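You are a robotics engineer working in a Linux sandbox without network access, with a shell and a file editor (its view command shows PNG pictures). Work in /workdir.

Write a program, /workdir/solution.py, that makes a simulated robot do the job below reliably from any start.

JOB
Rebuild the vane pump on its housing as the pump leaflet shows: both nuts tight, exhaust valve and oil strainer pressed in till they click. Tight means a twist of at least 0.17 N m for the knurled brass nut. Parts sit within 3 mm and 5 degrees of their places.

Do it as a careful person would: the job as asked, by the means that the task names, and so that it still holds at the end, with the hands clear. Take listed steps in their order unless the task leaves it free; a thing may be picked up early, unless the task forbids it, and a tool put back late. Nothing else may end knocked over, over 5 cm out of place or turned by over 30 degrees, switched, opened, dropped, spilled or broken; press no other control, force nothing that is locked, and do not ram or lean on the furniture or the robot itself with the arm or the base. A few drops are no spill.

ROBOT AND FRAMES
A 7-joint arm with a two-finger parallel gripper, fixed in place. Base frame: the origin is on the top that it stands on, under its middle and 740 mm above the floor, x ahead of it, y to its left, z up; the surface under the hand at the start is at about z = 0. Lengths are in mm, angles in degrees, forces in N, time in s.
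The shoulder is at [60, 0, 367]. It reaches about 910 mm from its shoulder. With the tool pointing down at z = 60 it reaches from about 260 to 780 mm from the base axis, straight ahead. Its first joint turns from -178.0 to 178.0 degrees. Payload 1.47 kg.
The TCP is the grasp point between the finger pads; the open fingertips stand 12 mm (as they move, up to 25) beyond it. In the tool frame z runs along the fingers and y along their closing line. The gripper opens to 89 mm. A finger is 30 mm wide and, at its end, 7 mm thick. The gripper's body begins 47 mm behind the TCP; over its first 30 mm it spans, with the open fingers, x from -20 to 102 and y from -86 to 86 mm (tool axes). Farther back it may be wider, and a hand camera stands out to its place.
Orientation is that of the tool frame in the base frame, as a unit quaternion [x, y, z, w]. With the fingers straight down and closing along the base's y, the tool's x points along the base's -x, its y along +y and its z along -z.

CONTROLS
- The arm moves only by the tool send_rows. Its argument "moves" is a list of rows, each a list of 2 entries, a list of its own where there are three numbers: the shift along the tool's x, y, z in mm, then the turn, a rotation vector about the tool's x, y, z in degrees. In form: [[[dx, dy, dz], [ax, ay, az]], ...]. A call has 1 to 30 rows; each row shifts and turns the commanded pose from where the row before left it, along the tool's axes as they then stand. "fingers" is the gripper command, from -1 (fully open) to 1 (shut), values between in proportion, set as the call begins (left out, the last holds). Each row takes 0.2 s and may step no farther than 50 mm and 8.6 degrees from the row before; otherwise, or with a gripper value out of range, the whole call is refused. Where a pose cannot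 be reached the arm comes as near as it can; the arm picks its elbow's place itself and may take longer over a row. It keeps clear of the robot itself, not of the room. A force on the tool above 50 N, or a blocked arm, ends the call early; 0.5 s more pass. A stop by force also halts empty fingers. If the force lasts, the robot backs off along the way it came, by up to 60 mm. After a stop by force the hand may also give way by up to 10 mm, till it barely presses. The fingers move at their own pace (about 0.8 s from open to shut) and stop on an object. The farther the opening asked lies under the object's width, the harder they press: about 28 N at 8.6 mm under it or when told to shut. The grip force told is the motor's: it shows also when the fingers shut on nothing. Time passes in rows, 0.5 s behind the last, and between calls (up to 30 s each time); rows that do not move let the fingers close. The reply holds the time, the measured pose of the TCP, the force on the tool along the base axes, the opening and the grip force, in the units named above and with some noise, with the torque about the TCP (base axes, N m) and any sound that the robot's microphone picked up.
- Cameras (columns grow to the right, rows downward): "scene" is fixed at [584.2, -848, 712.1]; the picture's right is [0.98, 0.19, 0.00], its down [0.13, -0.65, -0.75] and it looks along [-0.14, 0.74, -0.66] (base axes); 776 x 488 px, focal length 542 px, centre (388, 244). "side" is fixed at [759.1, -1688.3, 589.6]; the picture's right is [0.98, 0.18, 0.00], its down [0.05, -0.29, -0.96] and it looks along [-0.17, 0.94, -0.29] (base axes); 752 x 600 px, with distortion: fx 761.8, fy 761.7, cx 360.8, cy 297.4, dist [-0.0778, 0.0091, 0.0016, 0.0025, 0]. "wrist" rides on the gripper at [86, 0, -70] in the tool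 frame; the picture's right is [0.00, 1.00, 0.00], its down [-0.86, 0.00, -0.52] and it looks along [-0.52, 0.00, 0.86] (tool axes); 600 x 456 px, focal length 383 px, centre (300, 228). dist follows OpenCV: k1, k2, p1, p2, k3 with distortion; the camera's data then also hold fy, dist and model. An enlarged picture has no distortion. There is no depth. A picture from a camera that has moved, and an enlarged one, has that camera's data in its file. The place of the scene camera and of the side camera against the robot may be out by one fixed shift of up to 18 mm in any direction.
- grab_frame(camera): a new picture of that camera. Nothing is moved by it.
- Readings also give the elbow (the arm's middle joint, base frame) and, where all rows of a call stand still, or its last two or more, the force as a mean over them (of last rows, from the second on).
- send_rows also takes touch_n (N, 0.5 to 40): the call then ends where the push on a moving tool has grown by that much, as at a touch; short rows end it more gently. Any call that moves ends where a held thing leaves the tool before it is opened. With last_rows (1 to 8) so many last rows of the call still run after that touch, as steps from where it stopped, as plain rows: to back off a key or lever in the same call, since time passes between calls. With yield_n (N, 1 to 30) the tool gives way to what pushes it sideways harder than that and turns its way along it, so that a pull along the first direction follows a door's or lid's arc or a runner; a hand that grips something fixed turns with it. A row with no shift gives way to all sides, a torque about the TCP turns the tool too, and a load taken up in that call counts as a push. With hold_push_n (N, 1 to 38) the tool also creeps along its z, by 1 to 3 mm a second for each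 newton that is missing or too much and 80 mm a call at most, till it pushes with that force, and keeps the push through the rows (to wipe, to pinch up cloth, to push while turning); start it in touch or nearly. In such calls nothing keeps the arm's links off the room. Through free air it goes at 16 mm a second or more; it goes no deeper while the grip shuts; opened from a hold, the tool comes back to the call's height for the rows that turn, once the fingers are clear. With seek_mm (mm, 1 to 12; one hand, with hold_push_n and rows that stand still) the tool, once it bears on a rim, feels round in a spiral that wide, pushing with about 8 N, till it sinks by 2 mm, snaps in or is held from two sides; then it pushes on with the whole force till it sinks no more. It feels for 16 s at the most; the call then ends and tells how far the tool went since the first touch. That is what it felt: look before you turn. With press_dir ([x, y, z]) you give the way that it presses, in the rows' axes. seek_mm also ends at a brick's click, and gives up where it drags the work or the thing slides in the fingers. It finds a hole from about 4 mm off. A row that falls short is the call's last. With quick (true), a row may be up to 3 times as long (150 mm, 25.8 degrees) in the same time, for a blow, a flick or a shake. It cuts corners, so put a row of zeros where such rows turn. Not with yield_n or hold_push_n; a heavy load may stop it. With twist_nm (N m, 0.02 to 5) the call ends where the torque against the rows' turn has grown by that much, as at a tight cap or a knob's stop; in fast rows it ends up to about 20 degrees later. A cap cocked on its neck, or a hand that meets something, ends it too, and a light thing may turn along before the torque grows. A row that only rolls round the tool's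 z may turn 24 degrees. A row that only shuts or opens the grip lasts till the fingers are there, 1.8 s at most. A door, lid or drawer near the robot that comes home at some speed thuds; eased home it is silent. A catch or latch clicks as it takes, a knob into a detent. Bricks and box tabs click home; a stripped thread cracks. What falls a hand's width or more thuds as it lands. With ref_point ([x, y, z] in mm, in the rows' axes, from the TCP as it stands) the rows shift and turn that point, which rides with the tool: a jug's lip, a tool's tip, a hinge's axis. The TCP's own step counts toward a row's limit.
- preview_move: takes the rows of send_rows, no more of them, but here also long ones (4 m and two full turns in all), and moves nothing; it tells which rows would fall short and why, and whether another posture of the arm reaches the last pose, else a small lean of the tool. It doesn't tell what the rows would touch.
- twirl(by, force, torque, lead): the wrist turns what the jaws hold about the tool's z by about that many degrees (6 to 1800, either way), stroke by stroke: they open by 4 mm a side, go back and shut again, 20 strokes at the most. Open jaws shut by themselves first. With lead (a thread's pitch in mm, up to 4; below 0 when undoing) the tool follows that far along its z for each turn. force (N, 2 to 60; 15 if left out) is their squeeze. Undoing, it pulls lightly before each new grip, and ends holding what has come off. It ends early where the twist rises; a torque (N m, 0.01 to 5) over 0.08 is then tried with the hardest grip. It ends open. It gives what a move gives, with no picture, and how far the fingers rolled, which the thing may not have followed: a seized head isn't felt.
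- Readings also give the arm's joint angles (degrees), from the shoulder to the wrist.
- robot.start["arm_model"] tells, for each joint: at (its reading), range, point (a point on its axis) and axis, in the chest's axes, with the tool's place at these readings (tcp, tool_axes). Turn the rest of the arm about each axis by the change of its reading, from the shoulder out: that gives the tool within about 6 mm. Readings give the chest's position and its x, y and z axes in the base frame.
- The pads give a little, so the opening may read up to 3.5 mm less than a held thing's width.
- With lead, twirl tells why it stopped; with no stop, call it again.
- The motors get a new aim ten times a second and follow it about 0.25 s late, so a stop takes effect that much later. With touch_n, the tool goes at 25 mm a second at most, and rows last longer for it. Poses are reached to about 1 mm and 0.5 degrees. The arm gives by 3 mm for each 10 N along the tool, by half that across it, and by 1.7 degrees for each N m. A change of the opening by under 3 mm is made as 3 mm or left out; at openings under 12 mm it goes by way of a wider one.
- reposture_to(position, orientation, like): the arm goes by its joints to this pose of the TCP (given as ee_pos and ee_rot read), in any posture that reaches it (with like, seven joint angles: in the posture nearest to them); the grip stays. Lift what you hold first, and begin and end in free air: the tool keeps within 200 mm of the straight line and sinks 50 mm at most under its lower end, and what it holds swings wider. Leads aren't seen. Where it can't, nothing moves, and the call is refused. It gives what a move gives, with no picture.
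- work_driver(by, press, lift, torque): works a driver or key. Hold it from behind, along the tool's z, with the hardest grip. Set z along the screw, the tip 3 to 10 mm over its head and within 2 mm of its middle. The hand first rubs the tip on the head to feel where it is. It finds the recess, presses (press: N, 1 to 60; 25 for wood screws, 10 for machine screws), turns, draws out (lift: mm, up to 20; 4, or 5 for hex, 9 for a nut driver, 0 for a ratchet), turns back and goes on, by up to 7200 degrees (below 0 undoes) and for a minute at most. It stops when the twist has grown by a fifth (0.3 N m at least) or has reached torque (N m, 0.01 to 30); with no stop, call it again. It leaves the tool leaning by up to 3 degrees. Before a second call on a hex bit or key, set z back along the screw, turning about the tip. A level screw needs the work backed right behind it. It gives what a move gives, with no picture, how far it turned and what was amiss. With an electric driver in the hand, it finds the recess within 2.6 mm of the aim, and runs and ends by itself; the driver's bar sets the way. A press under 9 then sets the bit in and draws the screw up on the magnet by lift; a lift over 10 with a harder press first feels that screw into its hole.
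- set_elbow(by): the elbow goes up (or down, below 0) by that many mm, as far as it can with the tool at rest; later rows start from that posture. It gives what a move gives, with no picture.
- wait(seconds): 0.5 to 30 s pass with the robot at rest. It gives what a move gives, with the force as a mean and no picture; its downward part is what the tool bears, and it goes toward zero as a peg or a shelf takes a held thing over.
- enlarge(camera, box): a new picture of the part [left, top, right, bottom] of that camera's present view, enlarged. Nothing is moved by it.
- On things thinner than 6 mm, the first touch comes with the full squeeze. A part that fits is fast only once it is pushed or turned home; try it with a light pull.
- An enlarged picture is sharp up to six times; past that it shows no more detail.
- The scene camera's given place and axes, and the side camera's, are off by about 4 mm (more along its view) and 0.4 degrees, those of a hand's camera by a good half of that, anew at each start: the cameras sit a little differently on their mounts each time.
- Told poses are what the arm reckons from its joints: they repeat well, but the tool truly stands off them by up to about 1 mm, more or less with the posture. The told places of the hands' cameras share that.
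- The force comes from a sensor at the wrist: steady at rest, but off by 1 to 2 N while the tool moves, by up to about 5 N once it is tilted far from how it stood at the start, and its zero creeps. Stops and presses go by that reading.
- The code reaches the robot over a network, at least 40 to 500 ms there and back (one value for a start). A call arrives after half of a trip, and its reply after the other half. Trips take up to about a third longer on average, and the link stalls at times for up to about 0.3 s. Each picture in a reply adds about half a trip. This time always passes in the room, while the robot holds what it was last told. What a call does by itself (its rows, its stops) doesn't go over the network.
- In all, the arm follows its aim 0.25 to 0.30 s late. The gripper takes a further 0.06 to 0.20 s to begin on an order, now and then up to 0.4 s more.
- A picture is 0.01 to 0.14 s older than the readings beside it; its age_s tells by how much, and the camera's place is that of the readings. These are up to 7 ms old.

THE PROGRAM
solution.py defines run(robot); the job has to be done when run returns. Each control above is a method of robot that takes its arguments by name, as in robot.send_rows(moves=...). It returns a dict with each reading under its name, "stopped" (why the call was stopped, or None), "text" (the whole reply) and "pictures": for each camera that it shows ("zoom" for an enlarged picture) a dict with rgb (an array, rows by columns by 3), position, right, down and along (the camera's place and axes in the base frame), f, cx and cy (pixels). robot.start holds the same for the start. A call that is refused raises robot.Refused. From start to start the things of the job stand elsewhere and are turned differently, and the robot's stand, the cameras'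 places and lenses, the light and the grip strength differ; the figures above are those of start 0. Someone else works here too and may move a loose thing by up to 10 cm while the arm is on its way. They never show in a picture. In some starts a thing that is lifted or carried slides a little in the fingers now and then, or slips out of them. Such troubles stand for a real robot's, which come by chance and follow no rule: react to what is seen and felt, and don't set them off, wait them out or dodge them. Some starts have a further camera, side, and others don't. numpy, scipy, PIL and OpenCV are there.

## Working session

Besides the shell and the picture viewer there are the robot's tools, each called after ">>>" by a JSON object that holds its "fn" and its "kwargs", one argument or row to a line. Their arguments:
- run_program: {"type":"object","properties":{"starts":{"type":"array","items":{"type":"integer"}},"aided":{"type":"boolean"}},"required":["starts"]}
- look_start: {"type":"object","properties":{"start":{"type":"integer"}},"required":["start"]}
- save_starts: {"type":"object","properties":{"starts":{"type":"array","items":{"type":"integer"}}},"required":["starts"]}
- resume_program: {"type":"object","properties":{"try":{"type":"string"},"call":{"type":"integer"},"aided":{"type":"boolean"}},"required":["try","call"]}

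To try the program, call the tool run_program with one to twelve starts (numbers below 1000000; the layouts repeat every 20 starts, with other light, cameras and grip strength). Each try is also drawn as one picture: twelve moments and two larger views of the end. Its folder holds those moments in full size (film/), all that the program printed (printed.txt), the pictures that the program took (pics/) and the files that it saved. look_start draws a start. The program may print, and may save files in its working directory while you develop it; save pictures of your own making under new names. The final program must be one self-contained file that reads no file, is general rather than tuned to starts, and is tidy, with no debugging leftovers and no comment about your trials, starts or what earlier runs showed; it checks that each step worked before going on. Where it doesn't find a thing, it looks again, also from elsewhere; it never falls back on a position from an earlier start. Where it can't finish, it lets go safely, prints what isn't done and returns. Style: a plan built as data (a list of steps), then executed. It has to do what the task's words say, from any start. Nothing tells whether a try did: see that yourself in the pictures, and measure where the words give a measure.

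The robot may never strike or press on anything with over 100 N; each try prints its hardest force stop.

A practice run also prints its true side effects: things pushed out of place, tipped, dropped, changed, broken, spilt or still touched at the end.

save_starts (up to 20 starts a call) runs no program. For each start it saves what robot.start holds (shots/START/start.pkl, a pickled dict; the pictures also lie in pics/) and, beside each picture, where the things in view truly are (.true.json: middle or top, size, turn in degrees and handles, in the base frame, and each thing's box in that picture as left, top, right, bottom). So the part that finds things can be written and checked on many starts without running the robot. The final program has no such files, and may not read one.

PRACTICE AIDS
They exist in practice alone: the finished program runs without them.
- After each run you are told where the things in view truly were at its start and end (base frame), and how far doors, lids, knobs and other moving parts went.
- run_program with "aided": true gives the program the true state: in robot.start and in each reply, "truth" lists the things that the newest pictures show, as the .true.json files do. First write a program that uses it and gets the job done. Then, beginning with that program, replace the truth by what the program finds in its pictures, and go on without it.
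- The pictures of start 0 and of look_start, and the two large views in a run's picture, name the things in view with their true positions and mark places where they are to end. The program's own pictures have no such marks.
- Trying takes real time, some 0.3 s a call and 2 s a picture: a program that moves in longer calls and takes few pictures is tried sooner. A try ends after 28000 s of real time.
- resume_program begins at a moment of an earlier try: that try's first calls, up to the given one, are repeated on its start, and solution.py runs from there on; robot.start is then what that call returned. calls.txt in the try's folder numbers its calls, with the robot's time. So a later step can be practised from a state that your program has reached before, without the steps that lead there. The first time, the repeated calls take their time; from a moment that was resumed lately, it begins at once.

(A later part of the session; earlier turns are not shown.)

```bash
cd /workdir && cat src/g_*.py
```

```text
# ---------------------------------------------------------------- finding the parts

BELIEVABLE = 0.55
FARTHEST = 880.0


class Missing(Exception):
    """A part is nowhere on the bench."""


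class Part:
    """view is the picture in which it was last seen; sure, whether two pictures agree on how it lies."""

    def __init__(self, kind, frame, quality=1.0, view=None, sure=False):
        self.kind, self.frame, self.quality, self.view, self.sure = kind, frame, quality, view, sure

    @property
    def rank(self):
        return self.quality + self.sure

    @property
    def middle(self):
        return carry(self.frame, self.kind.shape.middle)

    @property
    def skin(self):
        return carry(self.frame, self.kind.shape.skin)

    @property
    def floor(self):
        return self.skin[:, 2].min()

    def lies_like(self, other, tolerance=3.0):
        if other.kind is not self.kind or np.linalg.norm(other.middle - self.middle) > tolerance:
            return False
        if self.kind.round:
            return angle_between(self.frame[:3, 2], other.frame[:3, 2]) < 15
        return any(np.linalg.norm(change_between(self.frame @ twin, other.frame)[3:]) < 15 for twin in self.kind.twins)


def best_of(parts):
    return max(parts, key=lambda part: part.rank, default=None)


class Bench:
    """What is known to stand on the bench."""
    CELL = 6.0

    def __init__(self, shoulder):
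        self.stand = stand_clouds(shoulder)
        self.pump = self.tray = self.leaflet = self.fence = None
        self.loose, self.fitted, self.posts = [], [], []
        self.cells = at_height(grid(shoulder[:2] - 900, shoulder[:2] + 900, self.CELL), 0.0)

    def leaflet_points(self):
        face = np.vstack([grid(6 - LEAFLET_HALF, LEAFLET_HALF - 6, 12.0).reshape(-1, 2), rectangle(*LEAFLET_HALF, step=5.0)])
        foot = rectangle(LEAFLET_HALF[0], LEAFLET_FOOT / 2, (0, LEAFLET_FOOT / 2), 6.0)
        return carry(self.leaflet, np.vstack([carry(LEAFLET_SLOPE, at_height(face, 0.0)), at_height(foot, 2.0)]))

    def obstacles(self, but=None):
        groups = [(points, 8) for points in self.stand] + [(points, 0) for points in self.posts]
        groups += [(carry(self.pump, shape.skin), 0) for shape in (HOUSING, CASTING, SHAFT)]
        groups += [(part.skin, 0) for part in self.loose + self.fitted if part is not but]
        return Obstacles(groups + [(carry(self.tray, TRAY.skin), 0), (self.leaflet_points(), 3)], self.fence)

    def stack_top(self):
        layers = [part for part in self.fitted if part.kind in lookalikes(PLATE)]
        return max((carry(part.frame, part.kind.face)[2] for part in layers), default=HOUSING.solids[0].high)

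    def screen(self):
        """All that is big enough to hide a loose part."""
        clouds = [column(BASE.loops[0], 0, BASE.high)]
        for margin, top in ((3, CASTING.solids[0].high), (0, self.stack_top())):
            ears = np.vstack([arc(stud, 8.85 + margin)[::3] for stud in STUDS])
            clouds += [column(loop, 0, top) for loop in (ears, arc(BODY_CENTRE, BODY_RADIUS + margin)[::6])]
        return Screen([*(carry(self.pump, points) for points in clouds), self.stand[0], self.leaflet_points(),
                       carry(self.tray, column(TRAY.solids[0].loops[0], 0, TRAY_TOP))])

    def assembly(self):
        """The pump as far as it is built: base, studs, shaft and the uppermost layer."""
        body, base, *posts = HOUSING.solids
        top = self.stack_top()
        uppermost = [Placed(solid, inverse(self.pump) @ part.frame) for part in self.fitted
                     if part.skin[:, 2].max() > top - 2 and (part.kind.flat or part.kind.round) for solid in part.kind.shape.solids]
        if top > body.high:
            body = Prism([eared_outline()], body.low, top - 1)
            body.sharp_edges = join_edges([])
        return Shape(body, base, *posts, *uppermost)

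    def floor_at(self, points):
        """Height of the bench, the tray, the housing's base or the pump under each point."""
        floors = np.zeros(np.shape(points)[:-1])
        slabs = [(BASE, self.pump), (TRAY.solids[0], self.tray), (HOUSING.solids[0], self.pump)]
        slabs += [(part.kind.shape.solids[0], part.frame) for part in self.fitted if part.kind.flat]
        for slab, frame in slabs:
            local = carry(inverse(frame), points)
            over = slab.inside(at_height(local[..., :2], slab.high - 1))
            floors = np.maximum(floors, over * (slab.high + frame[2, 3]))
        return floors

    def cells_in(self, view, border=3):
        seen = view.holds(view.project(self.cells), border)
        seen[seen] = view.shows(self.cells[seen] + EZ * TRAY_TOP)
        return seen

    def bare_cells(self, view):
        """The cells in which a view shows the bare bench."""
        bare = self.cells_in(view)
        bare[bare] = view.sample(cv2.medianBlur(np.uint8(view.tinted(BENCH)), 3), self.cells[bare])
        return bare

    def distances(self, point):
        return np.linalg.norm(self.cells[..., :2] - point[:2], axis=2)

    def add(self, part):
        """Notes a loose part, unless a fitted one or one that was seen better is in its place."""
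        def overlaps(other):
            return np.linalg.norm(other.middle - part.middle) < 0.9 * min(other.kind.shape.radius, part.kind.shape.radius)
        rivals = [other for other in self.loose if overlaps(other)]
        if not any(map(overlaps, self.fitted)) and all(other.rank < part.rank for other in rivals):
            self.loose = [other for other in self.loose if other not in rivals] + [part]


def likeness(view, kind, frame):
    """How well a picture bears out a part in this pose, from 0 to 1."""
    points = carry(frame, kind.shape.skin[::5])
    shown = min(1.0, view.holds(view.project(points)).mean() + 0.25 * kind.flat, view.shows(points).mean() + 0.25)
    return agreement(view, kind.shape, frame) * min(1.0, 0.4 + 1.5 * colour_share(view, kind.shape, kind.tint, frame)) * shown ** 2


def settle(view, kind, frame):
    """Fits a part that lies still near a pose."""
    doubt = 0.0
    if kind.flat:
        free = fit([view], kind.shape, frame, (5, 5, 8, 0, 0, 4))
        top, rise = carry(free, kind.face), free[2, 3] - frame[2, 3]
        frame, doubt = shifted(free, view.ground(view.project(top), top[2] - rise) - top), (rise / 14) ** 2
    frame = fit([view], kind.shape, frame, (3, 3, 0.05, 0, 0, 6))
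    return Part(kind, frame, max(0.0, likeness(view, kind, frame) - doubt), view)


def cross_check(part, view):
    """The part as its own view and another one show it together."""
    kind = part.kind
    frames = [part.frame] + best_matches(view, kind.shape, [part.frame], 3)
    other = best_of(settle(view, kind, frame) for frame in frames)
    quality = np.sqrt(part.quality * other.quality) - (np.linalg.norm(other.middle - part.middle) / 9) ** 2
    between = nudged(part.frame, change_between(part.frame, other.frame) / 2)
    return Part(kind, fit([view, part.view], kind.shape, between, (1, 1, 0.05, 0, 0, 3)), quality, view, True)


def spot(view, kind, bench, anyhow=False):
    """Parts of a kind that a view may show; with anyhow, also those that have fallen and lie oddly."""
    marks = []
    if kind.circles:
        centres = circle_centres(view, kind.circles, kind.face[2] + kind.perch * (1 - anyhow / 2))
        marks += [(centre, kind.face, [0]) for centre in centres]
    if anyhow or not kind.circles:
        rests = range(bool(kind.circles), len(kind.rests))
        marks += [(centre, kind.shape.middle, rests) for centre in blob_centres(view, kind.tint, kind.shape.radius)]
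    for centre, mark, rests in marks:
        floors = set(bench.floor_at(centre + at_height(rectangle(8, 8, step=20), 0.0)).round())
        if kind.perch:
            perched = kind.flat or TRAY_TOP in floors
            floors = ({kind.perch} if perched else set()) | (floors if anyhow else set())
        for floor, rest in product(floors, rests):
            frames = [kind.resting(rest, centre, floor, yaw) for yaw in kind.yaws(rest)]
            frames = [shifted(frame, view.ground(view.project(centre), carry(frame, mark)[2]) - carry(frame, mark))
                      for frame in frames]
            if mark is kind.face and colour_share(view, kind.shape, kind.tint, frames[0]) < 0.2:
                continue
            for frame in best_matches(view, kind.shape, frames, 2 if mark is kind.face else 8, 1 if kind.flat else 3):
                yield settle(view, kind, frame)


def sift(view, parts):
    """The believable ones of these parts; of those that overlap in the view, the best."""
    kept = []
    for part in sorted(parts, key=lambda part: -part.rank - 0.2 * part.kind.flat):
        taken = [view.project(np.vstack([other.skin, other.middle])) for other in kept]
        gaps = [np.linalg.norm(pixels - view.project(part.middle), axis=1).min() for pixels in taken]
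        if part.quality > BELIEVABLE and min(gaps, default=np.inf) > 5 * view.scale(part.middle):
            kept.append(part)
    return kept


class Eyes:
    """Takes pictures, and moves the hand's camera to where it can."""

    def __init__(self, robot, arm, bench):
        self.robot, self.arm, self.bench = robot, arm, bench
        self.wrist, self.scene = (Camera(robot.start["pictures"][name]) for name in ("wrist", "scene"))

    def overview(self):
        return View(self.robot.grab_frame(camera="scene")["pictures"]["scene"], self.scene)

    def snap(self, point, radius):
        """An enlarged picture from the hand's camera of all within radius of a point."""
        lens = self.robot.start["pictures"]["wrist"]
        size = np.array(lens["rgb"].shape[1::-1])
        local = carry(inverse(self.arm.tool @ CAMERA), point)
        centre = local[:2] / local[2] * lens["f"] + (lens["cx"], lens["cy"])
        half = size / 2 * np.clip(radius / local[2] * lens["f"] / (size[1] / 2), 1 / 6, 1)
        centre = centre.clip(half, size - half)
        box = np.rint([*(centre - half), *(centre + half)]).astype(int).tolist()
        picture = self.robot.enlarge(camera="wrist", box=box)["pictures"]["zoom"]
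        view = View(picture, self.wrist)
        view.screens.append((hand_at(self.arm.opening), view.tool))
        self.arm.agree_with(view.tool)
        return view

    def viewpoints(self, point, distance, sides, slant):
        """Tool poses that show a point from a distance, best first; sides are the bearings to look along."""
        kinematics, screen, options = self.arm.kinematics, self.bench.screen(), []
        around = point + CORNERS * (7, 7, 1.5) + EZ * TRAY_TOP * (point[2] < 1)
        for way, angle in product(range(0, 360, 20), range(8, 60, 10)):
            frame = tool_pose((0, 0, 0), way + 180, np.cross(-EZ, at_height(polar(angle - 19, way), 0.0)))
            eye = point - distance * np.array([*polar(np.sin(np.radians(angle)), way), -np.cos(np.radians(angle))])
            frame = shifted(frame, eye - (frame @ CAMERA)[:3, 3])
            roll = wrap(kinematics.azimuth(frame) - way - 180)
            astray = max(0.0, np.linalg.norm((frame - self.bench.pump)[:2, 3]) - 300)
            if abs(roll) < 160 and astray < 300 and kinematics.within_reach(frame):
                cost = 4 * abs(angle - slant) + astray + 0.3 * abs(roll - self.arm.joints[6])
                cost += 3 * min((abs(wrap(way - side)) for side in sides), default=0) + 500 * screen.hides(around, eye).mean()
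                options.append((cost, frame))
        return [frame for _, frame in sorted(options, key=lambda option: option[0])]

    def look(self, point, radius, distance, sides=(), slant=28.0):
        obstacles, hand = self.bench.obstacles(), hand_at(self.arm.opening)
        roomy = (frame for frame in self.viewpoints(point, distance, sides, slant) if obstacles.hand_room(hand, frame) > 20)
        for frame in islice(roomy, 16):
            try:
                self.arm.travel(frame, obstacles)
            except NoWay:
                continue
            return self.snap(point, radius)
        raise NoWay("there is no place to look from")

    def screened(self, view):
        view.screens.append((self.bench.screen(), np.eye(4)))
        return view


class Finder:
    """Looks for the things of the job and keeps the bench's lists up to date."""

    def __init__(self, eyes, kinds):
        self.eyes, self.arm, self.bench, self.kinds = eyes, eyes.arm, eyes.bench, kinds
        self.promise = None

    def find_fixtures(self):
        """Finds housing, tray, leaflet and bench."""
        bench, view = self.bench, self.eyes.overview()
        base, score = find_base(view, view.ground(view.size / 2), 500)
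        bench.pump = base
        bench.tray, tray_score = find_tray(view, base[:3, 3], 400)
        bench.leaflet, leaflet_score = find_leaflet(view, base[:3, 3], 420)
        note('fixtures', score, tray_score, leaflet_score)
        if min(score, tray_score, leaflet_score) < 0.35:
            raise Trouble("housing, tray and leaflet are not all to be seen")
        self.outline_bench(view)
        self.measure_housing()
        error = (carry(bench.pump, (*BASE.loops[0].mean(0), 0)) - base[:3, 3]) * (1, 1, 0)
        bench.tray, bench.leaflet = shifted(bench.tray, error), shifted(bench.leaflet, error)
        self.eyes.scene.error[:3] += error @ view.told[:3, :3]
        self.outline_bench(view)
        corners = carry(bench.leaflet, [EX * side * (LEAFLET_HALF[0] - 50) for side in (-1, 1)])
        bench.tray = self.measure_fixture(TRAY, bench.tray, [bench.tray[:3, 3]])
        bench.leaflet = self.measure_fixture(LEAFLET, bench.leaflet, sorted(corners, key=np.linalg.norm))

    def measure_fixture(self, shape, frame, points):
        """Improves the pose of tray or leaflet by a look at one of these points; printed lines are left out."""
        for point in points:
            with suppress(NoWay):
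                view = self.eyes.look(point, 160, 430)
                view.tone = cv2.morphologyEx(view.tone, cv2.MORPH_CLOSE, np.ones((7, 7)))
                better = fit([view], shape, frame, (6, 6, 0, 0, 0, 2), 12)
                note('fixture', change_between(frame, better), agreement(view, shape, better))
                if agreement(view, shape, better) > 0.5:
                    return better
        return frame

    def outline_bench(self, view):
        """Finds the edges of the bench top, and how promising each place on it is in a search for parts."""
        bench = self.bench
        bare = ndimage.binary_opening(bench.bare_cells(view), iterations=2)
        patches, _ = ndimage.label(bare)
        bench.fence = Fence(bench.cells[patches == np.bincount(patches[bare]).argmax()])
        x, y, _ = np.moveaxis(carry(inverse(bench.leaflet), bench.cells), -1, 0)
        reach = bench.distances(self.arm.kinematics.shoulder)
        free = (reach > 115) & (reach < FARTHEST) & ~((abs(x) < LEAFLET_HALF[0]) & (y > 0))
        free &= (bench.fence.room(bench.cells) > 0) & (bench.distances(bench.pump[:3, 3]) > 45)
        self.promise = free * np.where(ndimage.binary_erosion(bare, iterations=3), 0.15, 1.0)

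    def measure_housing(self):
        """Fits the housing from four sides, which also tells how the hand's camera sits on its mount."""
        bench, eyes = self.bench, self.eyes
        views = [eyes.look(carry(bench.pump, EZ * 40), 120, 380)]
        frames = [bench.pump @ pose(yaw=yaw + half) for yaw in range(-9, 10, 3) for half in (0, 180)]
        frames = [fit(views, HOUSING, frame, (5, 5, 5, 0, 0, 3), 4) for frame in best_matches(views[0], HOUSING, frames, 40)]
        bench.pump = max(frames, key=lambda frame: agreement(views[0], HOUSING, frame))
        if agreement(views[0], HOUSING, bench.pump) < 0.5:
            raise Trouble("the housing is not where it seemed to be")
        sides = self.arm.kinematics.azimuth(bench.pump) + 180 + np.copysign(1, self.arm.joints[6]) * np.array([-140, -50, 50, 140])
        for side, distance, slant in zip(sides, (210, 260, 210, 260), (18, 38, 38, 18)):
            views.insert(0, eyes.look(carry(bench.pump, EZ * 55), 70, distance, [side], slant))
        for reach in (12, 3):
            on_bench = shifted(bench.pump, -EZ * bench.pump[2, 3])
            bench.pump = fit(views, HOUSING, on_bench, (5, 5, 0, 0, 0, 2), reach, (3, 3, 4, 0.4, 0.4, 0.4))
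        note('housing', eyes.wrist.error, bench.pump[:3, 3], turn_vector(bench.pump), np.array([agreement(w, HOUSING, bench.pump) for w in views]))
        if np.median([agreement(view, HOUSING, bench.pump) for view in views]) < 0.5:
            raise Trouble("the views of the housing do not agree")
        note('shaft', max(range(-90, 90, 5), key=lambda y: sum(agreement(view, SHAFT, bench.pump @ pose(yaw=y)) for view in views[:4])))

    def spot_all(self, view, kinds, anyhow=True):
        return [part for kind in kinds for part in spot(view, kind, self.bench, anyhow)]

    def note_parts(self, view, parts):
        bench = self.bench
        for part in sift(view, parts):
            in_pump = part.kind.flat and np.linalg.norm((part.frame - bench.pump)[:2, 3]) < 45
            in_reach = np.linalg.norm((part.middle - self.arm.kinematics.shoulder)[:2]) < FARTHEST
            if in_reach and not in_pump and bench.fence.room(part.middle) > 0:
                bench.add(part)
                note('  saw', part.kind.name, part.middle, part.kind.rest_of(part.frame)[0], part.rank)

    def sweep(self, centre, distance=450.0, slant=28.0):
        """Views that between them cover the bench, beginning round a point."""
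        bench = self.bench
        wanted = self.promise * np.exp(-bench.distances(centre) / 130)
        for _ in range(45):
            if not wanted.any():
                return
            point = bench.cells.reshape(-1, 3)[ndimage.gaussian_filter(wanted, 0.15 * distance / bench.CELL).argmax()]
            nearest = bench.cells[wanted > 0][bench.distances(point)[wanted > 0].argmin()]
            wanted[bench.distances(nearest) < 35] = 0
            try:
                view = self.eyes.screened(self.eyes.look(point, 0.38 * distance, distance, slant=slant))
            except NoWay:
                wanted[bench.distances(point) < 80] = 0
                continue
            wanted[bench.cells_in(view, 42)] = 0
            yield view

    def survey(self):
        """Looks over the bench till every part of the job has been seen."""
        for view in islice(self.sweep(self.bench.pump[:3, 3]), 16):
            self.note_parts(view, self.spot_all(view, dict.fromkeys(self.kinds), anyhow=False))
            if not Counter(self.kinds) - Counter(part.kind for part in self.bench.loose if part.quality > 0.7):
                return

    def close_look(self, kind, point, sides=()):
        radius = kind.shape.radius + 35
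        return self.eyes.screened(self.eyes.look(point, radius, 200 + 1.5 * radius, sides))

    def look_again(self, kind, point):
        view = self.close_look(kind, point)
        self.note_parts(view, self.spot_all(view, lookalikes(kind)))

    def verify(self, part, lead):
        """Looks at a part from another side. The best reading of both views is sure if it has that lead on all others."""
        self.bench.loose.remove(part)
        with suppress(NoWay):
            sides = bearing(part.middle - part.view.eye) + np.array([-120, -70, 70, 120])
            view = self.close_look(part.kind, part.middle, sides)
            parts = self.spot_all(view, lookalikes(part.kind))
            rivals = [other for other in parts if other.quality > 0.4 and np.linalg.norm(other.middle - part.middle) < 25]
            readings = [cross_check(part, view)] + [cross_check(other, part.view) for other in rivals]
            best = best_of(readings)
            best.sure = all(other.lies_like(best) or other.quality <= best.quality - lead for other in readings)
            note('  verify', best.kind.name, best.middle, best.quality, best.sure)
            self.note_parts(view, parts + [best])

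    def known(self, kind, least=0.0):
        return best_of(part for part in self.bench.loose if part.kind is kind and part.rank > least)

    def search(self, kind, near):
        """Searches outward from a point, from two heights, till a part of this kind is seen for sure."""
        for distance, slant in ((400, 28), (330, 8)):
            for view in self.sweep(near, distance, slant):
                self.note_parts(view, self.spot_all(view, lookalikes(kind)))
                if part := self.verified(kind):
                    return part
        raise Missing(f"no {kind.name} is to be seen")

    def verified(self, kind):
        """The best known part of a kind, looked at again unless it is plain how it lies."""
        for lead in (0.1, 0.1, 0.07, 0.04, 0.02, 0, 0):
            part = self.known(kind)
            if part is None or part.sure:
                return part
            in_the_open = np.linalg.norm((part.frame - self.bench.pump)[:2, 3]) > 110
            if kind.circles and kind.rest_of(part.frame)[0] == 0 and part.quality > 0.8 and in_the_open:
                return part
            self.verify(part, lead)
        return None

    def find(self, kind, near):
        """A loose part of this kind, seen well enough to plan a grasp."""
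        return self.verified(kind) or self.search(kind, near)
```

```bash
cd /workdir && cat src/d_*.py
```

```text
# ---------------------------------------------------------------- the robot's body

FULL_OPENING = 88.9
FINGER_HALF_WIDTH = 15.0
CAMERA = pose((85.5, 0, -70.6), np.array([[0, -0.8557, -0.5175], [1, 0, 0], [0, -0.5175, 0.8557]]))


def tip_length(opening):
    """How far the fingertips stand beyond the TCP; the fingers swing on 55 mm links."""
    return float(np.sqrt(55 ** 2 - (opening / 2 - 9) ** 2) - 30)


class Hand:
    """The gripper at one opening, as boxes in the tool frame."""

    def __init__(self, opening):
        tip, pad = tip_length(opening), opening / 2
        finger = [(-15, 15, pad, pad + 7, tip - 20, tip), (-15.5, 15.5, pad, pad + 14, tip - 42, tip - 17),
                  (-20, 20, pad, pad + 27, tip - 62, tip - 36), (-18, 18, pad, pad + 43, -90, tip - 50)]
        body = [(-24, 24, -54, 54, -77, -47), (-38, 38, -54, 54, -150, -64), (-57, -30, -18, 18, -118, -76),
                (68, 104, -18, 18, -92, -52), (30, 80, -8, 8, -122, -75)]
        boxes = np.array(finger + [(a, b, -d, -c, e, f) for a, b, c, d, e, f in finger] + body)
        self.centres, self.halves = (boxes[:, 1::2] + boxes[:, ::2]) / 2, (boxes[:, 1::2] - boxes[:, ::2]) / 2
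        self.corners = (self.centres[:, None] + self.halves[:, None] * CORNERS).reshape(-1, 3)
        self.body = self.corners[-len(body) * len(CORNERS):]

    def distance(self, points):
        """Distance of each point from the hand, below zero inside."""
        beyond = abs(points[:, None] - self.centres) - self.halves
        return (np.linalg.norm(beyond.clip(0), axis=2) + beyond.max(2).clip(None, 0)).min(1)

    def hides(self, points, eye):
        """For each point, whether a finger lies between it and the eye, or nearly."""
        centres, halves = self.centres[:8], self.halves[:8] + 0.7
        way = (eye - points)[:, None] + 1e-9
        a, b = (centres - halves - points[:, None]) / way, (centres + halves - points[:, None]) / way
        return (np.minimum(a, b).max(2).clip(0) < np.maximum(a, b).min(2).clip(None, 1)).any(1)


hand_at = lru_cache(64)(Hand)


class Kinematics:
    """The arm's model, as the robot gives it."""

    def __init__(self, start):
        model = start["arm_model"]
        chest = pose(start["chest position"], np.transpose(start["chest axes"]))
        self.zero, self.limits = np.array(model["at"]), np.array(model["range"])
        self.points, self.axes = carry(chest, model["point"]), unit(np.array(model["axis"]) @ chest[:3, :3].T)
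        self.tool = chest @ pose(model["tcp"], np.transpose(model["tool_axes"]))
        self.shoulder = self.points[0]

    def forward(self, joints):
        """The tool's pose, a point on each joint's axis, and the axes."""
        frame, points, axes = np.eye(4), [], []
        for point, axis, angle in zip(self.points, self.axes, joints - self.zero):
            points.append(carry(frame, point))
            axes.append(frame[:3, :3] @ axis)
            rotation = turn(axis * angle)
            frame = frame @ pose(point - rotation @ point, rotation)
        return frame @ self.tool, np.array(points), np.array(axes)

    def solve(self, target, joints, mobility=np.ones(7), rounds=8):
        """Joint angles near the given ones that reach the target, or None."""
        for _ in range(rounds):
            tool, points, axes = self.forward(joints)
            twist = cv2.Rodrigues(target[:3, :3] @ tool[:3, :3].T)[0][:, 0]
            error = np.concatenate([target[:3, 3] - tool[:3, 3], 300 * twist])
            if np.linalg.norm(error) < 2:
                return joints
            jacobian = np.hstack([np.cross(axes, tool[:3, 3] - points), 300 * axes]).T * mobility
            step = np.degrees(mobility * (jacobian.T @ np.linalg.solve(jacobian @ jacobian.T + 100 * np.eye(6), error)))
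            joints = joints + step / max(1.0, abs(step).max() / 20)
        return None

    def azimuth(self, frame):
        return bearing(frame[:3, 3] - self.shoulder)

    def wrist(self, frame):
        """Where the wrist's centre stands from the shoulder when the arm is in its natural posture."""
        back = frame[:3, 3] - 247 * frame[:3, 2] - self.shoulder
        outward = unit(back * (1, 1, 0))
        return back - 76 * unit(outward - frame[:3, 2] * (outward @ frame[:3, 2]))

    def within_reach(self, frame):
        wrist = self.wrist(frame)
        return np.linalg.norm(wrist) < 640 and np.hypot(*wrist[:2]) > 160

    def natural(self, frame):
        """Joint angles for a pose with the elbow up, or None."""
        wrist = self.wrist(frame)
        span = min(np.linalg.norm(wrist), 640)
        lift = np.degrees(np.arccos((298 ** 2 + span ** 2 - 351 ** 2) / (2 * 298 * span)))
        fold = 203 - np.degrees(np.arccos((298 ** 2 + 351 ** 2 - span ** 2) / (2 * 298 * 351)))
        pitch = angle_between(EZ, wrist) - lift - 10
        seed = np.array([bearing(wrist), pitch, 0, fold, 0, 0, 0])
        tool, _, axes = self.forward(seed)
        seed[5] = swing(tool[:3, 2], frame[:3, 2]) @ axes[5]
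        seed[6] = wrap(bearing(wrist) - split(frame)[1])
        joints = self.solve(frame, seed, np.array([1, 1, 0.6, 1, 1, 1, 1]), 25)
        if joints is not None:
            joints[6] = wrap(joints[6])
        return joints

    def allows(self, joints, margin):
        return joints is not None and (np.minimum(joints - self.limits[:, 0], self.limits[:, 1] - joints) > margin).all()

    def link_points(self, joints):
        """Points along the middle of the elbow, the forearm and the wrist."""
        tool, points, axes = self.forward(joints)
        return np.vstack([points[2:4], points[5] - np.outer((0, 50, 100, 150, 210, 270), axes[4]),
                          tool[:3, 3] - np.outer((175, 215, 250), tool[:3, 2])])


def split(frame):
    """A tool pose's lean from straight down (a rotation vector) and the heading of its x axis."""
    lean = swing(-EZ, frame[:3, 2])
    return lean, bearing(turn(-lean) @ frame[:3, 0])


def tool_pose(position, heading, lean=(0, 0, 0)):
    return pose(position, turn(lean) @ turn(EZ * heading) @ np.diag([1.0, -1, -1]))


def stand_clouds(shoulder):
    """Points on the robot's mounting plate, its pedestal, its column and the mast behind it."""
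    return [Prism([rectangle(138, 173, (-2, 47), 6.0)], 70, 100).skin()[::2], Lathe([(112, 0), (112, 70)]).skin()[::7],
            Lathe([(66, 100), (66, 300), (85, 320), (85, 430)], centre=shoulder[:2]).skin()[::23],
            Lathe([(32, 100), (32, 800)], centre=(-95, 159)).skin()[::41]]


class Fence:
    """The rectangle of the bench top. Walls and shelves may stand beyond it, so the arm stays over it."""

    def __init__(self, points):
        centre, size, yaw = cv2.minAreaRect(np.float32(points[:, :2]))
        self.back, self.low, self.high = inverse(pose((*centre, 0), yaw=yaw)), np.array(size) / -2, np.array(size) / 2

    def room(self, points):
        local = carry(self.back, points)[..., :2]
        return np.minimum(local - self.low, self.high - local).min(-1)

    def including(self, points, margin):
        wider, local = copy(self), carry(self.back, points)[:, :2]
        wider.low, wider.high = np.minimum(self.low, local.min(0) - margin), np.maximum(self.high, local.max(0) + margin)
        return wider


class Obstacles:
    """The things to keep clear of, as points; each group has its own safety margin."""
    LINK_RADIUS, WALL_MARGIN = 54.0, 30.0
    FAR = 25.0

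    def __init__(self, groups, fence):
        self.points, self.fence = np.vstack([points for points, _ in groups]), fence
        self.margins = np.concatenate([np.full(len(points), float(margin)) for points, margin in groups])
        self.tall = self.points[:, 2] > 60

    def admitting(self, links, corners):
        """The same, with the fence moved out to where the arm and the hand already are."""
        wider = copy(self)
        wider.fence = self.fence.including(links, self.LINK_RADIUS + self.WALL_MARGIN + 5).including(corners, self.FAR)
        return wider

    def near(self, frame, low, high):
        local = carry(inverse(frame), self.points)
        close = ((local > low - self.FAR - 12) & (local < high + self.FAR + 12)).all(1)
        return local[close], self.margins[close]

    def hand_room(self, hand, frame):
        points, margins = self.near(frame, hand.corners.min(0), hand.corners.max(0))
        inside = self.fence.room(carry(frame, hand.corners)).min(initial=self.FAR)
        return (hand.distance(points) - margins).min(initial=inside)

    def part_room(self, shape, frame):
        low, high = shape.skin.min(0), shape.skin.max(0)
        points, margins = self.near(frame, low, high)
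        return (np.linalg.norm(points - points.clip(low, high), axis=1) - margins).min(initial=self.FAR)

    def link_room(self, links):
        gaps = cdist(links, self.points[self.tall]) - self.margins[self.tall]
        return min(gaps.min(), links[:, 2].min() - 10, self.fence.room(links).min() - self.WALL_MARGIN) - self.LINK_RADIUS
```

```bash
cd /workdir && cat dev/hooks.py dev/ed.py dev/show.sh; ls runs; sed -n '/===== oil strainer/,$p' runs/014_start25/log.txt | cut -c1-200 | head -70
```

```text
# ======== DEV HOOKS
import time as _time, pickle as _pickle, traceback as _tb
np.set_printoptions(precision=2,suppress=True,linewidth=220)
_log=open('log.txt','w');_calls=open('rcalls.txt','w');_S=dict(n=0,t0=_time.time(),t=0,views=[])
def note(*a):
    if a and isinstance(a[-1],Fitter):
        f=a[-1];b=f.bench;a=a[:-1]
        _S.setdefault('states',{})[_S['n']]=dict(aim=f.arm.aim,error=f.eyes.wrist.error.copy(),serror=f.eyes.scene.error.copy(),wb=f.eyes.wrist.bench,sb=f.eyes.scene.bench,pump=b.pump,tray=b.tray,leaflet=b.leaflet,fence=vars(b.fence),posts=b.posts,bias=f.arm.bias,promise=np.float16(f.finder.promise),
            loose=[(p.kind.name,p.frame,p.quality,getattr(p.view,'call',None),p.sure) for p in b.loose],fitted=[(p.kind.name,p.frame,p.quality) for p in b.fitted])
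        _pickle.dump(_S['states'],open('states.pkl','wb'))
    print(f"[{_S['n']} {_S['t']:.0f}s]",*[round(float(x),2) if isinstance(x,(float,np.floating)) else x for x in a],file=_log,flush=True)
class _Spy:
    def __init__(s,r): s._r=r;s.start=r.start;s.Refused=r.Refused
    def __getattr__(s,name):
        def call(**k):
            _S['n']+=1
            kk={a:b for a,b in k.items() if a!='moves'}
            if 'moves' in k: kk['rows']=len(k['moves']);kk['sum']=np.sum(k['moves'],0).round(1).ravel().tolist()
            try: r=getattr(s._r,name)(**k)
            except s._r.Refused as e:
                print(_S['n'],name,kk,'REFUSED',e,file=_calls,flush=True);note('REFUSED',name,e);raise
            _S['t']=r.get('time_s',_S['t'])
            if r.get('truth'): _S['truth']=r['truth']
            skip=('stops so far','hardest press','taken','time_s','ee_','wrist_force','moment','opening','grasp_force','joint','elbow','chest','mean force')
            extra=[l for l in r['text'].split('\n') if not l.startswith(skip) and 'cx and cy' not in l]
            extra=' | '.join(extra).replace("the force on the tool changed by as much as was asked; the commanded pose now lies on the row's line, as far along as the tool got",'TOUCH')
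            print(_S['n'],name,kk,*[r[x] for x in('ee_pos','wrist_force','moment','opening','grasp_force','joint angles') if x in r],extra,file=_calls,flush=True)
            if extra and not extra.endswith('TOUCH') and not (name=='preview_move' and 'would fall' not in extra): note('  >',name,extra[:260])
            return r
        return call
_snap=Eyes.snap
def _snap2(self,point,radius):
    v=_snap(self,point,radius);v.call=_S['n'];_S['views'].append(dict(call=_S['n'],tool=self.arm.tool,opening=self.arm.opening,point=point,radius=radius,error=self.wrist.error.copy(),bench=self.wrist.bench,told=v.told,f=v.focal,c=v.centre,
        pump=self.bench.pump,tray=self.bench.tray,leaflet=self.bench.leaflet,loose=[(p.kind.name,p.frame) for p in self.bench.loose],fitted=[(p.kind.name,p.frame) for p in self.bench.fitted]))
    _pickle.dump(_S['views'],open('views.pkl','wb'));return v
Eyes.snap=_snap2
_run=run
def run(robot):
    if 'arm_model' in robot.start and not _S.get('resume'): _pickle.dump(robot.start,open('start.pkl','wb'))
    try: _run(_Spy(robot))
    except BaseException as e: note(_tb.format_exc());print("CRASH",repr(e)[:150])
    finally: note('real',round(_time.time()-_S['t0']),'cpu',round(_time.process_time()),'pics',len(_S['views']))
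def sub(p,*pairs):
    p='/workdir/src/'+p;s=open(p).read()
    for a,b in pairs:
        if isinstance(a,tuple):
            i=s.index(a[0]);j=s.index(a[1],i) if a[1] else len(s);s=s[:i]+b+s[j:]
        else:
            assert s.count(a)==1,(p,a,s.count(a));s=s.replace(a,b)
    open(p,'w').write(s)
#!/bin/bash
# dev/show.sh RUN FROM-pattern [lines] : compact log
sed -n "/${2:-.}/,\$p" /workdir/runs/$1/log.txt | sed -E 's/array\(//g; s/np.float64//g; s/([0-9]\.[0-9]{2})[0-9]+/\1/g; s/ +/ /g; s/; the commanded pose.*//' | grep -v -e 'hardest at 50 N$' -e '\] straighten' -e '\] ->' | cut -c1-${W:-170} | head -${3:-100}
002_start1
003_start1
004_start1
005_start1
006_start1
007_start17
008_start0
009_start0
009_start1
010_start1
011_start0
011_start2
012_start21
012_start22
012_start23
012_start25
012_start32
012_start37
013_start21
013_start22
013_start23
013_start25
013_start32
013_start37
014_start21
014_start24
014_start25
014_start29
014_start34
014_start36
014_start37
014_start39
[368 1068s] ===== oil strainer
[370 1073s] straighten [-13.5  50.4 -26.4  74.5  40.7  47.7 126.5] 16.29
[371 1074s]    -> [-32.9  47.    2.6  76.5  12.   40.9 140.8] [ 0.06 -0.16 -0.04]
[372 1074s]   verify oil strainer [ 759.5  -346.76    8.98] 0.78 True
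[372 1074s]   saw oil strainer [ 759.5  -346.76    8.98] 1 1.78
[375 1084s] straighten [  2.   75.1 -34.6  65.9 -45.3  26.  108.6] 12.92
[376 1086s]    -> [ 12.8  84.9 -53.8  68.3  -5.5  20.   87.4] [0.59 0.54 1.  ]
[376 1086s] grasp oil strainer 18 [-11.     0.    16.69] pick 56.0 -71.53 place 34.0 0.22
[377 1086s] hover [ 758.88 -346.6     8.99] [-0.62  0.17  0.  ] 0.95
[380 1094s] gripped 17.7 26.4 [ 0.26 -0.38  1.18] err [-0.07  0.14 -0.15]
[384 1102s] held [-0.4  -0.   -0.09] [-0. -0.  0.] 0.84
[384 1102s]   slid? [-0.26 -0.   -0.26] [-0.   -0.24 -0.01] 0.83
[384 1102s] pump [0.37 0.2  0.19] -0.05 0.77
[386 1108s]   lower [ 0.04 -0.29  1.54] [-0.5  1.7  1.3] True
[387 1126s]   > send_rows the tool went since the first touch: [0.5, 0.5, -5.6]
[387 1126s]   remedy 0.83 [-1.69  2.02  6.45]
[388 1127s]     bear [ 1.2 -0.3 -0.3] [-0.2   0.24 -2.5 ] [-6.36  2.15 12.11] 17.7
[389 1129s]     bear [ 1.5 -0.3 -0.4] [-1.57  0.65 -5.  ] [-5.34  1.68 15.89] 17.7
[390 1131s]     bear [ 1.5 -0.4 -1.2] [-2.96  1.   -7.5 ] [-4.45  2.05 20.71] 17.7
[391 1132s]     bear [ 1.6 -0.3 -2.6] [ -4.24   1.45 -10.  ] [-3.38  0.94 22.5 ] 17.7
[392 1134s]   > send_rows heard: snap
[392 1134s]     bear [ 0.5 -0.2 -4.6] [ -5.45   1.71 -12.5 ] [-3.28  0.97 23.25] 17.3
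[392 1134s] push -3.93 [-3.28  0.97 23.25] 17.3
[401 1151s]     bear [ 0.1 -0.1 -0.1] [ 0.01  0.06 -2.5 ] [-1.78  0.81  5.05] 0.0
[402 1153s]     bear [ 0.   0.1 -0.2] [-0.25  0.21 -5.  ] [-3.58  1.37 11.67] 0.0
[403 1155s]     bear [ 0.1  0.1 -0.3] [-0.68  0.32 -7.5 ] [-5.58  1.64 16.4 ] 0.0
[404 1156s]     bear [ 0.   0.2 -0.4] [ -1.4    0.47 -10.  ] [-7.25  0.61 22.42] 0.0
[405 1158s]     bear [ 0.   0.2 -0.5] [ -2.27   0.44 -12.5 ] [-9.14  0.96 27.3 ] 0.0
[406 1160s]     bear [ 0.   0.2 -0.5] [ -3.37   0.46 -15.  ] [-9.59  1.44 31.2 ] 0.0
[407 1161s]     bear [-0.1  0.1 -0.5] [ -4.52   0.53 -17.5 ] [-9.2   2.14 36.25] 0.0
[408 1163s]     bear [-0.2  0.1 -0.5] [ -5.57   0.74 -19.2 ] [-9.29  2.56 39.98] 0.0
[409 1164s]     bear [-0.2  0.1 -0.5] [ -6.59   0.99 -20.09] [-8.45  2.77 41.22] 0.0
[410 1166s]     bear [-0.3  0.2 -0.5] [ -7.5    1.28 -20.7 ] [-6.7   1.49 40.23] 0.0
[411 1168s]     bear [-0.3  0.2 -0.5] [ -8.16   1.35 -21.53] [-7.25  1.25 42.33] 0.0
[411 1168s] press 114.52 [-7.25  1.25 42.33]
[411 1168s] TROUBLE the oil strainer does not click
[415 1172s] pump [0.27 0.05 0.27] -0.25 0.7
[415 1172s] sight 0 [-0.4  -0.23  0.03  0.    0.   -0.  ] 0.84 0.35
[422 1184s]     bear [ 0.   0.  -0.1] [ 0.    0.02 -2.5 ] [-2.    0.55  4.98] 0.0
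[423 1185s]     bear [ 0.   0.  -0.2] [-0.24  0.09 -5.  ] [-3.89  1.25 11.3 ] 0.0
[424 1187s]     bear [ 0.   0.  -0.3] [-0.71  0.24 -7.5 ] [-5.8   0.01 16.01] 0.0
[425 1189s]     bear [ 0.   0.  -0.4] [ -1.4    0.24 -10.  ] [-7.47  0.63 22.29] 0.0
[426 1190s]     bear [ 0.   0.  -0.5] [ -2.3    0.32 -12.5 ] [-9.48  1.   27.12] 0.0
[427 1192s]     bear [-0.1  0.  -0.5] [ -3.44   0.44 -15.  ] [-8.38  1.6  30.16] 0.0
[428 1194s]     bear [-0.1  0.  -0.5] [ -4.39   0.63 -17.5 ] [-9.58  2.3  36.15] 0.0
[429 1195s]     bear [-0.2  0.  -0.5] [ -5.49   0.9  -19.23] [-9.75  1.26 39.67] 0.0
[430 1197s]     bear [-0.4  0.2 -0.7] [ -6.56   1.06 -20.18] [-8.8   1.22 41.04] 0.0
[431 1198s]     bear [-0.3  0.2 -0.7] [ -7.42   1.1  -20.83] [-8.63  1.22 41.05] 0.0
[432 1200s]     bear [-0.4  0.2 -0.7] [ -8.3    1.15 -21.48] [-7.82  1.47 42.36] 0.0
[432 1200s] press 114.37 [-7.82  1.47 42.36]
[432 1200s] TROUBLE the oil strainer does not click
[436 1205s] pump [0.16 0.   0.2 ] -0.26 0.71
[436 1205s] sight 0 [-0.42 -0.23  0.03  0.    0.   -0.  ] 0.79 0.32
[443 1216s]     bear [ 0.   0.  -0.1] [ 0.    0.01 -2.5 ] [-1.98  0.53  5.08] 0.0
[444 1218s]     bear [ 0.  -0.1 -0.2] [-0.24  0.08 -5.  ] [-5.47  1.19 12.37] 0.0
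[445 1220s]     bear [ 0.  -0.1 -0.3] [-0.89  0.27 -7.5 ] [-5.96  1.67 16.39] 0.0
[446 1221s]     bear [-0.1  0.  -0.4] [ -1.61   0.52 -10.  ] [-7.23  0.63 22.13] 0.0
[447 1223s]     bear [ 0.   0.  -0.5] [ -2.43   0.59 -12.5 ] [-9.46  1.   27.2 ] 0.0
[448 1225s]     bear [-0.1  0.  -0.5] [ -3.56   0.71 -15.  ] [-9.96  1.51 31.15] 0.0
[449 1226s]     bear [-0.2  0.  -0.5] [ -4.71   0.9  -17.5 ] [-9.55  2.28 36.19] 0.0
[450 1228s]     bear [-0.2  0.1 -0.6] [ -5.75   1.17 -19.22] [-9.73  1.08 39.82] 0.0
[451 1230s]     bear [-0.3  0.1 -0.5] [ -6.82   1.25 -20.14] [-7.71  0.96 38.75] 0.0
[452 1231s]     bear [-0.4  0.1 -0.6] [ -7.6    1.31 -21.29] [-7.98  1.41 42.36] 0.0
[452 1231s] press 114.51 [-7.98  1.41 42.36]
[452 1231s] TROUBLE the oil strainer does not click
[456 1236s] pump [ 0.16 -0.13  0.33] -0.27 0.7
[456 1236s] sight 0 [-0.43 -0.19  0.03  0.    0.    0.  ] 0.76 0.35
[463 1248s]     bear [ 0.   0.  -0.1] [ 0.02  0.04 -2.5 ] [-1.86  0.71  5.08] 0.0
[464 1249s]     bear [ 0.   0.  -0.2] [-0.2   0.12 -5.  ] [-3.52  1.4  11.42] 0.0
[465 1251s]     bear [ 0.   0.  -0.3] [-0.62  0.29 -7.5 ] [-5.67  1.8  16.26] 0.0
```

```bash
cd /workdir && sed -n '/^def agreement/,/^def circle_centres/p' src/e_vision.py; sed -n '/^class View/,/^def /p' src/e_vision.py
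```

```text
def agreement(view, shape, frame, fewest=20):
    """The share of a shape's visible edges that the picture has in the same place."""
    points, pixels, normals = view.outline(shape, frame)
    if len(points) == 0:
        return 0.0
    near = max(1.0, 0.25 * view.scale(frame[:3, 3]))
    offsets, weights = view.edge_offsets(pixels, normals, 2 * near + 1)
    return float(((abs(offsets) < near) * np.minimum(3 * weights, 1)).sum() / max(len(points), fewest))


def best_matches(view, shape, frames, span, count=3):
    """Slides each pose level by up to span; gives the best matches that are turned differently."""
    middle = carry(frames[0], shape.middle)
    scale = view.scale(middle)
    shrink = max(1, int(round(scale * (0.9 if shape.radius > 25 else 0.55))))
    field = view.field(shrink)
    steps = np.arange(-int(span * scale / shrink) - 1, int(span * scale / shrink) + 2)
    shifts = np.stack(np.meshgrid(steps, steps), -1).reshape(-1, 2)
    flat = isinstance(shape.solids[0], Prism)
    found = []
    for frame in frames:
        _, pixels, normals = view.outline(shape, frame, exact=not flat)
        if len(pixels) < 12:
            continue
        thin = len(pixels) // 110 + 1
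        pixels, (nx, ny) = pixels[::thin], normals[::thin].T
        cells = np.rint((pixels + 0.5) / shrink - 0.5).astype(int) + shifts[:, None]
        cells = cells.clip(0, np.array(field.shape[1::-1]) - 1)
        scores = (field[cells[..., 1], cells[..., 0]] * np.stack([nx * nx - ny * ny, 2 * nx * ny], 1)).sum(2).mean(1)
        middle = carry(frame, shape.middle)
        moved = view.ground(view.project(middle) + shrink * shifts[scores.argmax()], middle[2])
        found.append((scores.max(), shifted(frame, moved - middle)))
    best = []
    for _, frame in sorted(found, key=lambda match: -match[0]):
        if len(best) < count and all(np.linalg.norm(change_between(other, frame)[3:]) > 30 for other in best):
            best.append(frame)
    return best


def circle_centres(view, radii, height, count=6):
class View:
    """One picture. screens are the (solid, pose) pairs known to stand in its way."""

    def __init__(self, picture, camera):
        axes = np.column_stack([picture[key] for key in ("right", "down", "along")])
        self.told = pose(picture["position"], Rotation.from_matrix(axes).as_matrix())
        self.camera, self.screens = camera, []
        self.focal, self.centre = picture["f"], np.array([picture["cx"], picture["cy"]]) - 0.5
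        self.rgb = np.ascontiguousarray(picture["rgb"])
        self.size = np.array(self.rgb.shape[1::-1])
        self.tone = cv2.GaussianBlur(np.sqrt(self.rgb.astype(np.float32) + 8), (0, 0), 0.8)
        self.grain = float(np.median(np.linalg.norm(self.tone[::3, 2:] - self.tone[::3, :-2], axis=2)))
        self.colour = log_colour(cv2.GaussianBlur(self.rgb, (0, 0), 1.0))
        self.colour[..., :2] -= camera.bench
        self.fields = {}

    @property
    def frame(self):
        return self.told @ nudged(np.eye(4), self.camera.error)

    @property
    def tool(self):
        """The tool's pose, for a picture from the hand's camera."""
        return self.told @ inverse(CAMERA)

    @property
    def eye(self):
        return self.frame[:3, 3]

    def project(self, points):
        local = carry(inverse(self.frame), points)
        return local[..., :2] / local[..., 2:].clip(1e-3) * self.focal + self.centre

    def ground(self, pixels, height=0.0):
        """Where the rays of these pixels meet a level plane."""
        flat = (np.asarray(pixels, float) - self.centre) / self.focal
        rays = at_height(flat, 1.0) @ self.frame[:3, :3].T
        return self.eye + rays * (height - self.eye[2]) / rays[..., 2:].clip(None, -1e-3)

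    def scale(self, point):
        """Pixels to the millimetre at a point."""
        return self.focal / max(carry(inverse(self.frame), point)[2], 1.0)

    def holds(self, pixels, border=3):
        return ((pixels >= border) & (pixels <= self.size - 1 - border)).all(-1)

    def shows(self, points, border=3):
        seen = self.holds(self.project(points), border)
        for solid, frame in self.screens:
            back = inverse(frame)
            seen[seen] = ~solid.hides(carry(back, points[seen]), carry(back, self.eye))
        return seen

    def sample(self, image, points):
        cell = np.rint(self.project(points).clip(0, self.size - 1)).astype(int)
        return image[cell[..., 1], cell[..., 0]]

    def tinted(self, tint):
        tint = np.asarray(tint)
        return ((self.colour[..., :2] > tint[:, 0]) & (self.colour[..., :2] < tint[:, 1])).all(2)

    def field(self, shrink):
        """Edge directions as double-angle vectors of length up to 1, in a picture shrunk that many times."""
        if shrink not in self.fields:
            tone = cv2.resize(self.tone, None, fx=1 / shrink, fy=1 / shrink, interpolation=cv2.INTER_AREA)
            gx, gy = cv2.Sobel(tone, -1, 1, 0) / 4, cv2.Sobel(tone, -1, 0, 1) / 4
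            xx, yy, xy = (gx * gx).sum(2), (gy * gy).sum(2), (gx * gy).sum(2)
            field = np.dstack([xx - yy, 2 * xy]) / (xx + yy + max(0.7, 4 * self.grain) ** 2)[..., None]
            self.fields[shrink] = cv2.GaussianBlur(field, (0, 0), 0.7)
        return self.fields[shrink]

    def outline(self, shape, frame, exact=True):
        """The shape's edges that can be seen: their points, pixels and normals in the picture."""
        eye = carry(inverse(frame), self.eye)
        local, tangents = shape.edges(eye)
        points = carry(frame, local)
        if exact:
            seen = self.shows(points)
            seen[seen] = ~shape.hides(local[seen], eye)
            points, tangents = points[seen], tangents[seen]
        pixels = self.project(points)
        along = unit(self.project(points + 0.1 * tangents @ frame[:3, :3].T) - pixels)
        return points, pixels, along[:, ::-1] * (1, -1)

    def edge_offsets(self, pixels, normals, reach):
        """Distance along each normal to the likeliest edge within reach, and that edge's weight."""
        steps = np.arange(-int(reach) - 2, int(reach) + 3.0)
        across = pixels[:, None] + steps[:, None] * normals[:, None]
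        profile = 0
        for side in (-2, -1, 0, 1, 2):
            at = np.float32(across + side * (normals[:, ::-1] * (-1, 1))[:, None])
            profile = profile + cv2.remap(self.tone, at, None, cv2.INTER_LINEAR, borderMode=cv2.BORDER_REPLICATE) / 5
        slope = np.linalg.norm(profile[:, 2:] - profile[:, :-2], axis=2)
        before, here, after, steps = slope[:, :-2], slope[:, 1:-1], slope[:, 2:], steps[2:-2]
        peaks = here * ((here >= before) & (here >= after) & (here > max(0.25, 2.0 * self.grain)))
        best = np.arange(len(pixels)), (np.sqrt(peaks) * np.exp(-(steps / reach) ** 2)).argmax(1)
        fine = 0.5 * (before[best] - after[best]) / (before[best] - 2 * here[best] + after[best] - 1e-6)
        return steps[best[1]] + fine.clip(-0.5, 0.5), np.minimum(peaks[best] / 1.2, 1.0)


# ---------------------------------------------------------------- fitting shapes to pictures

def edge_equations(view, shape, frame, reach):
```

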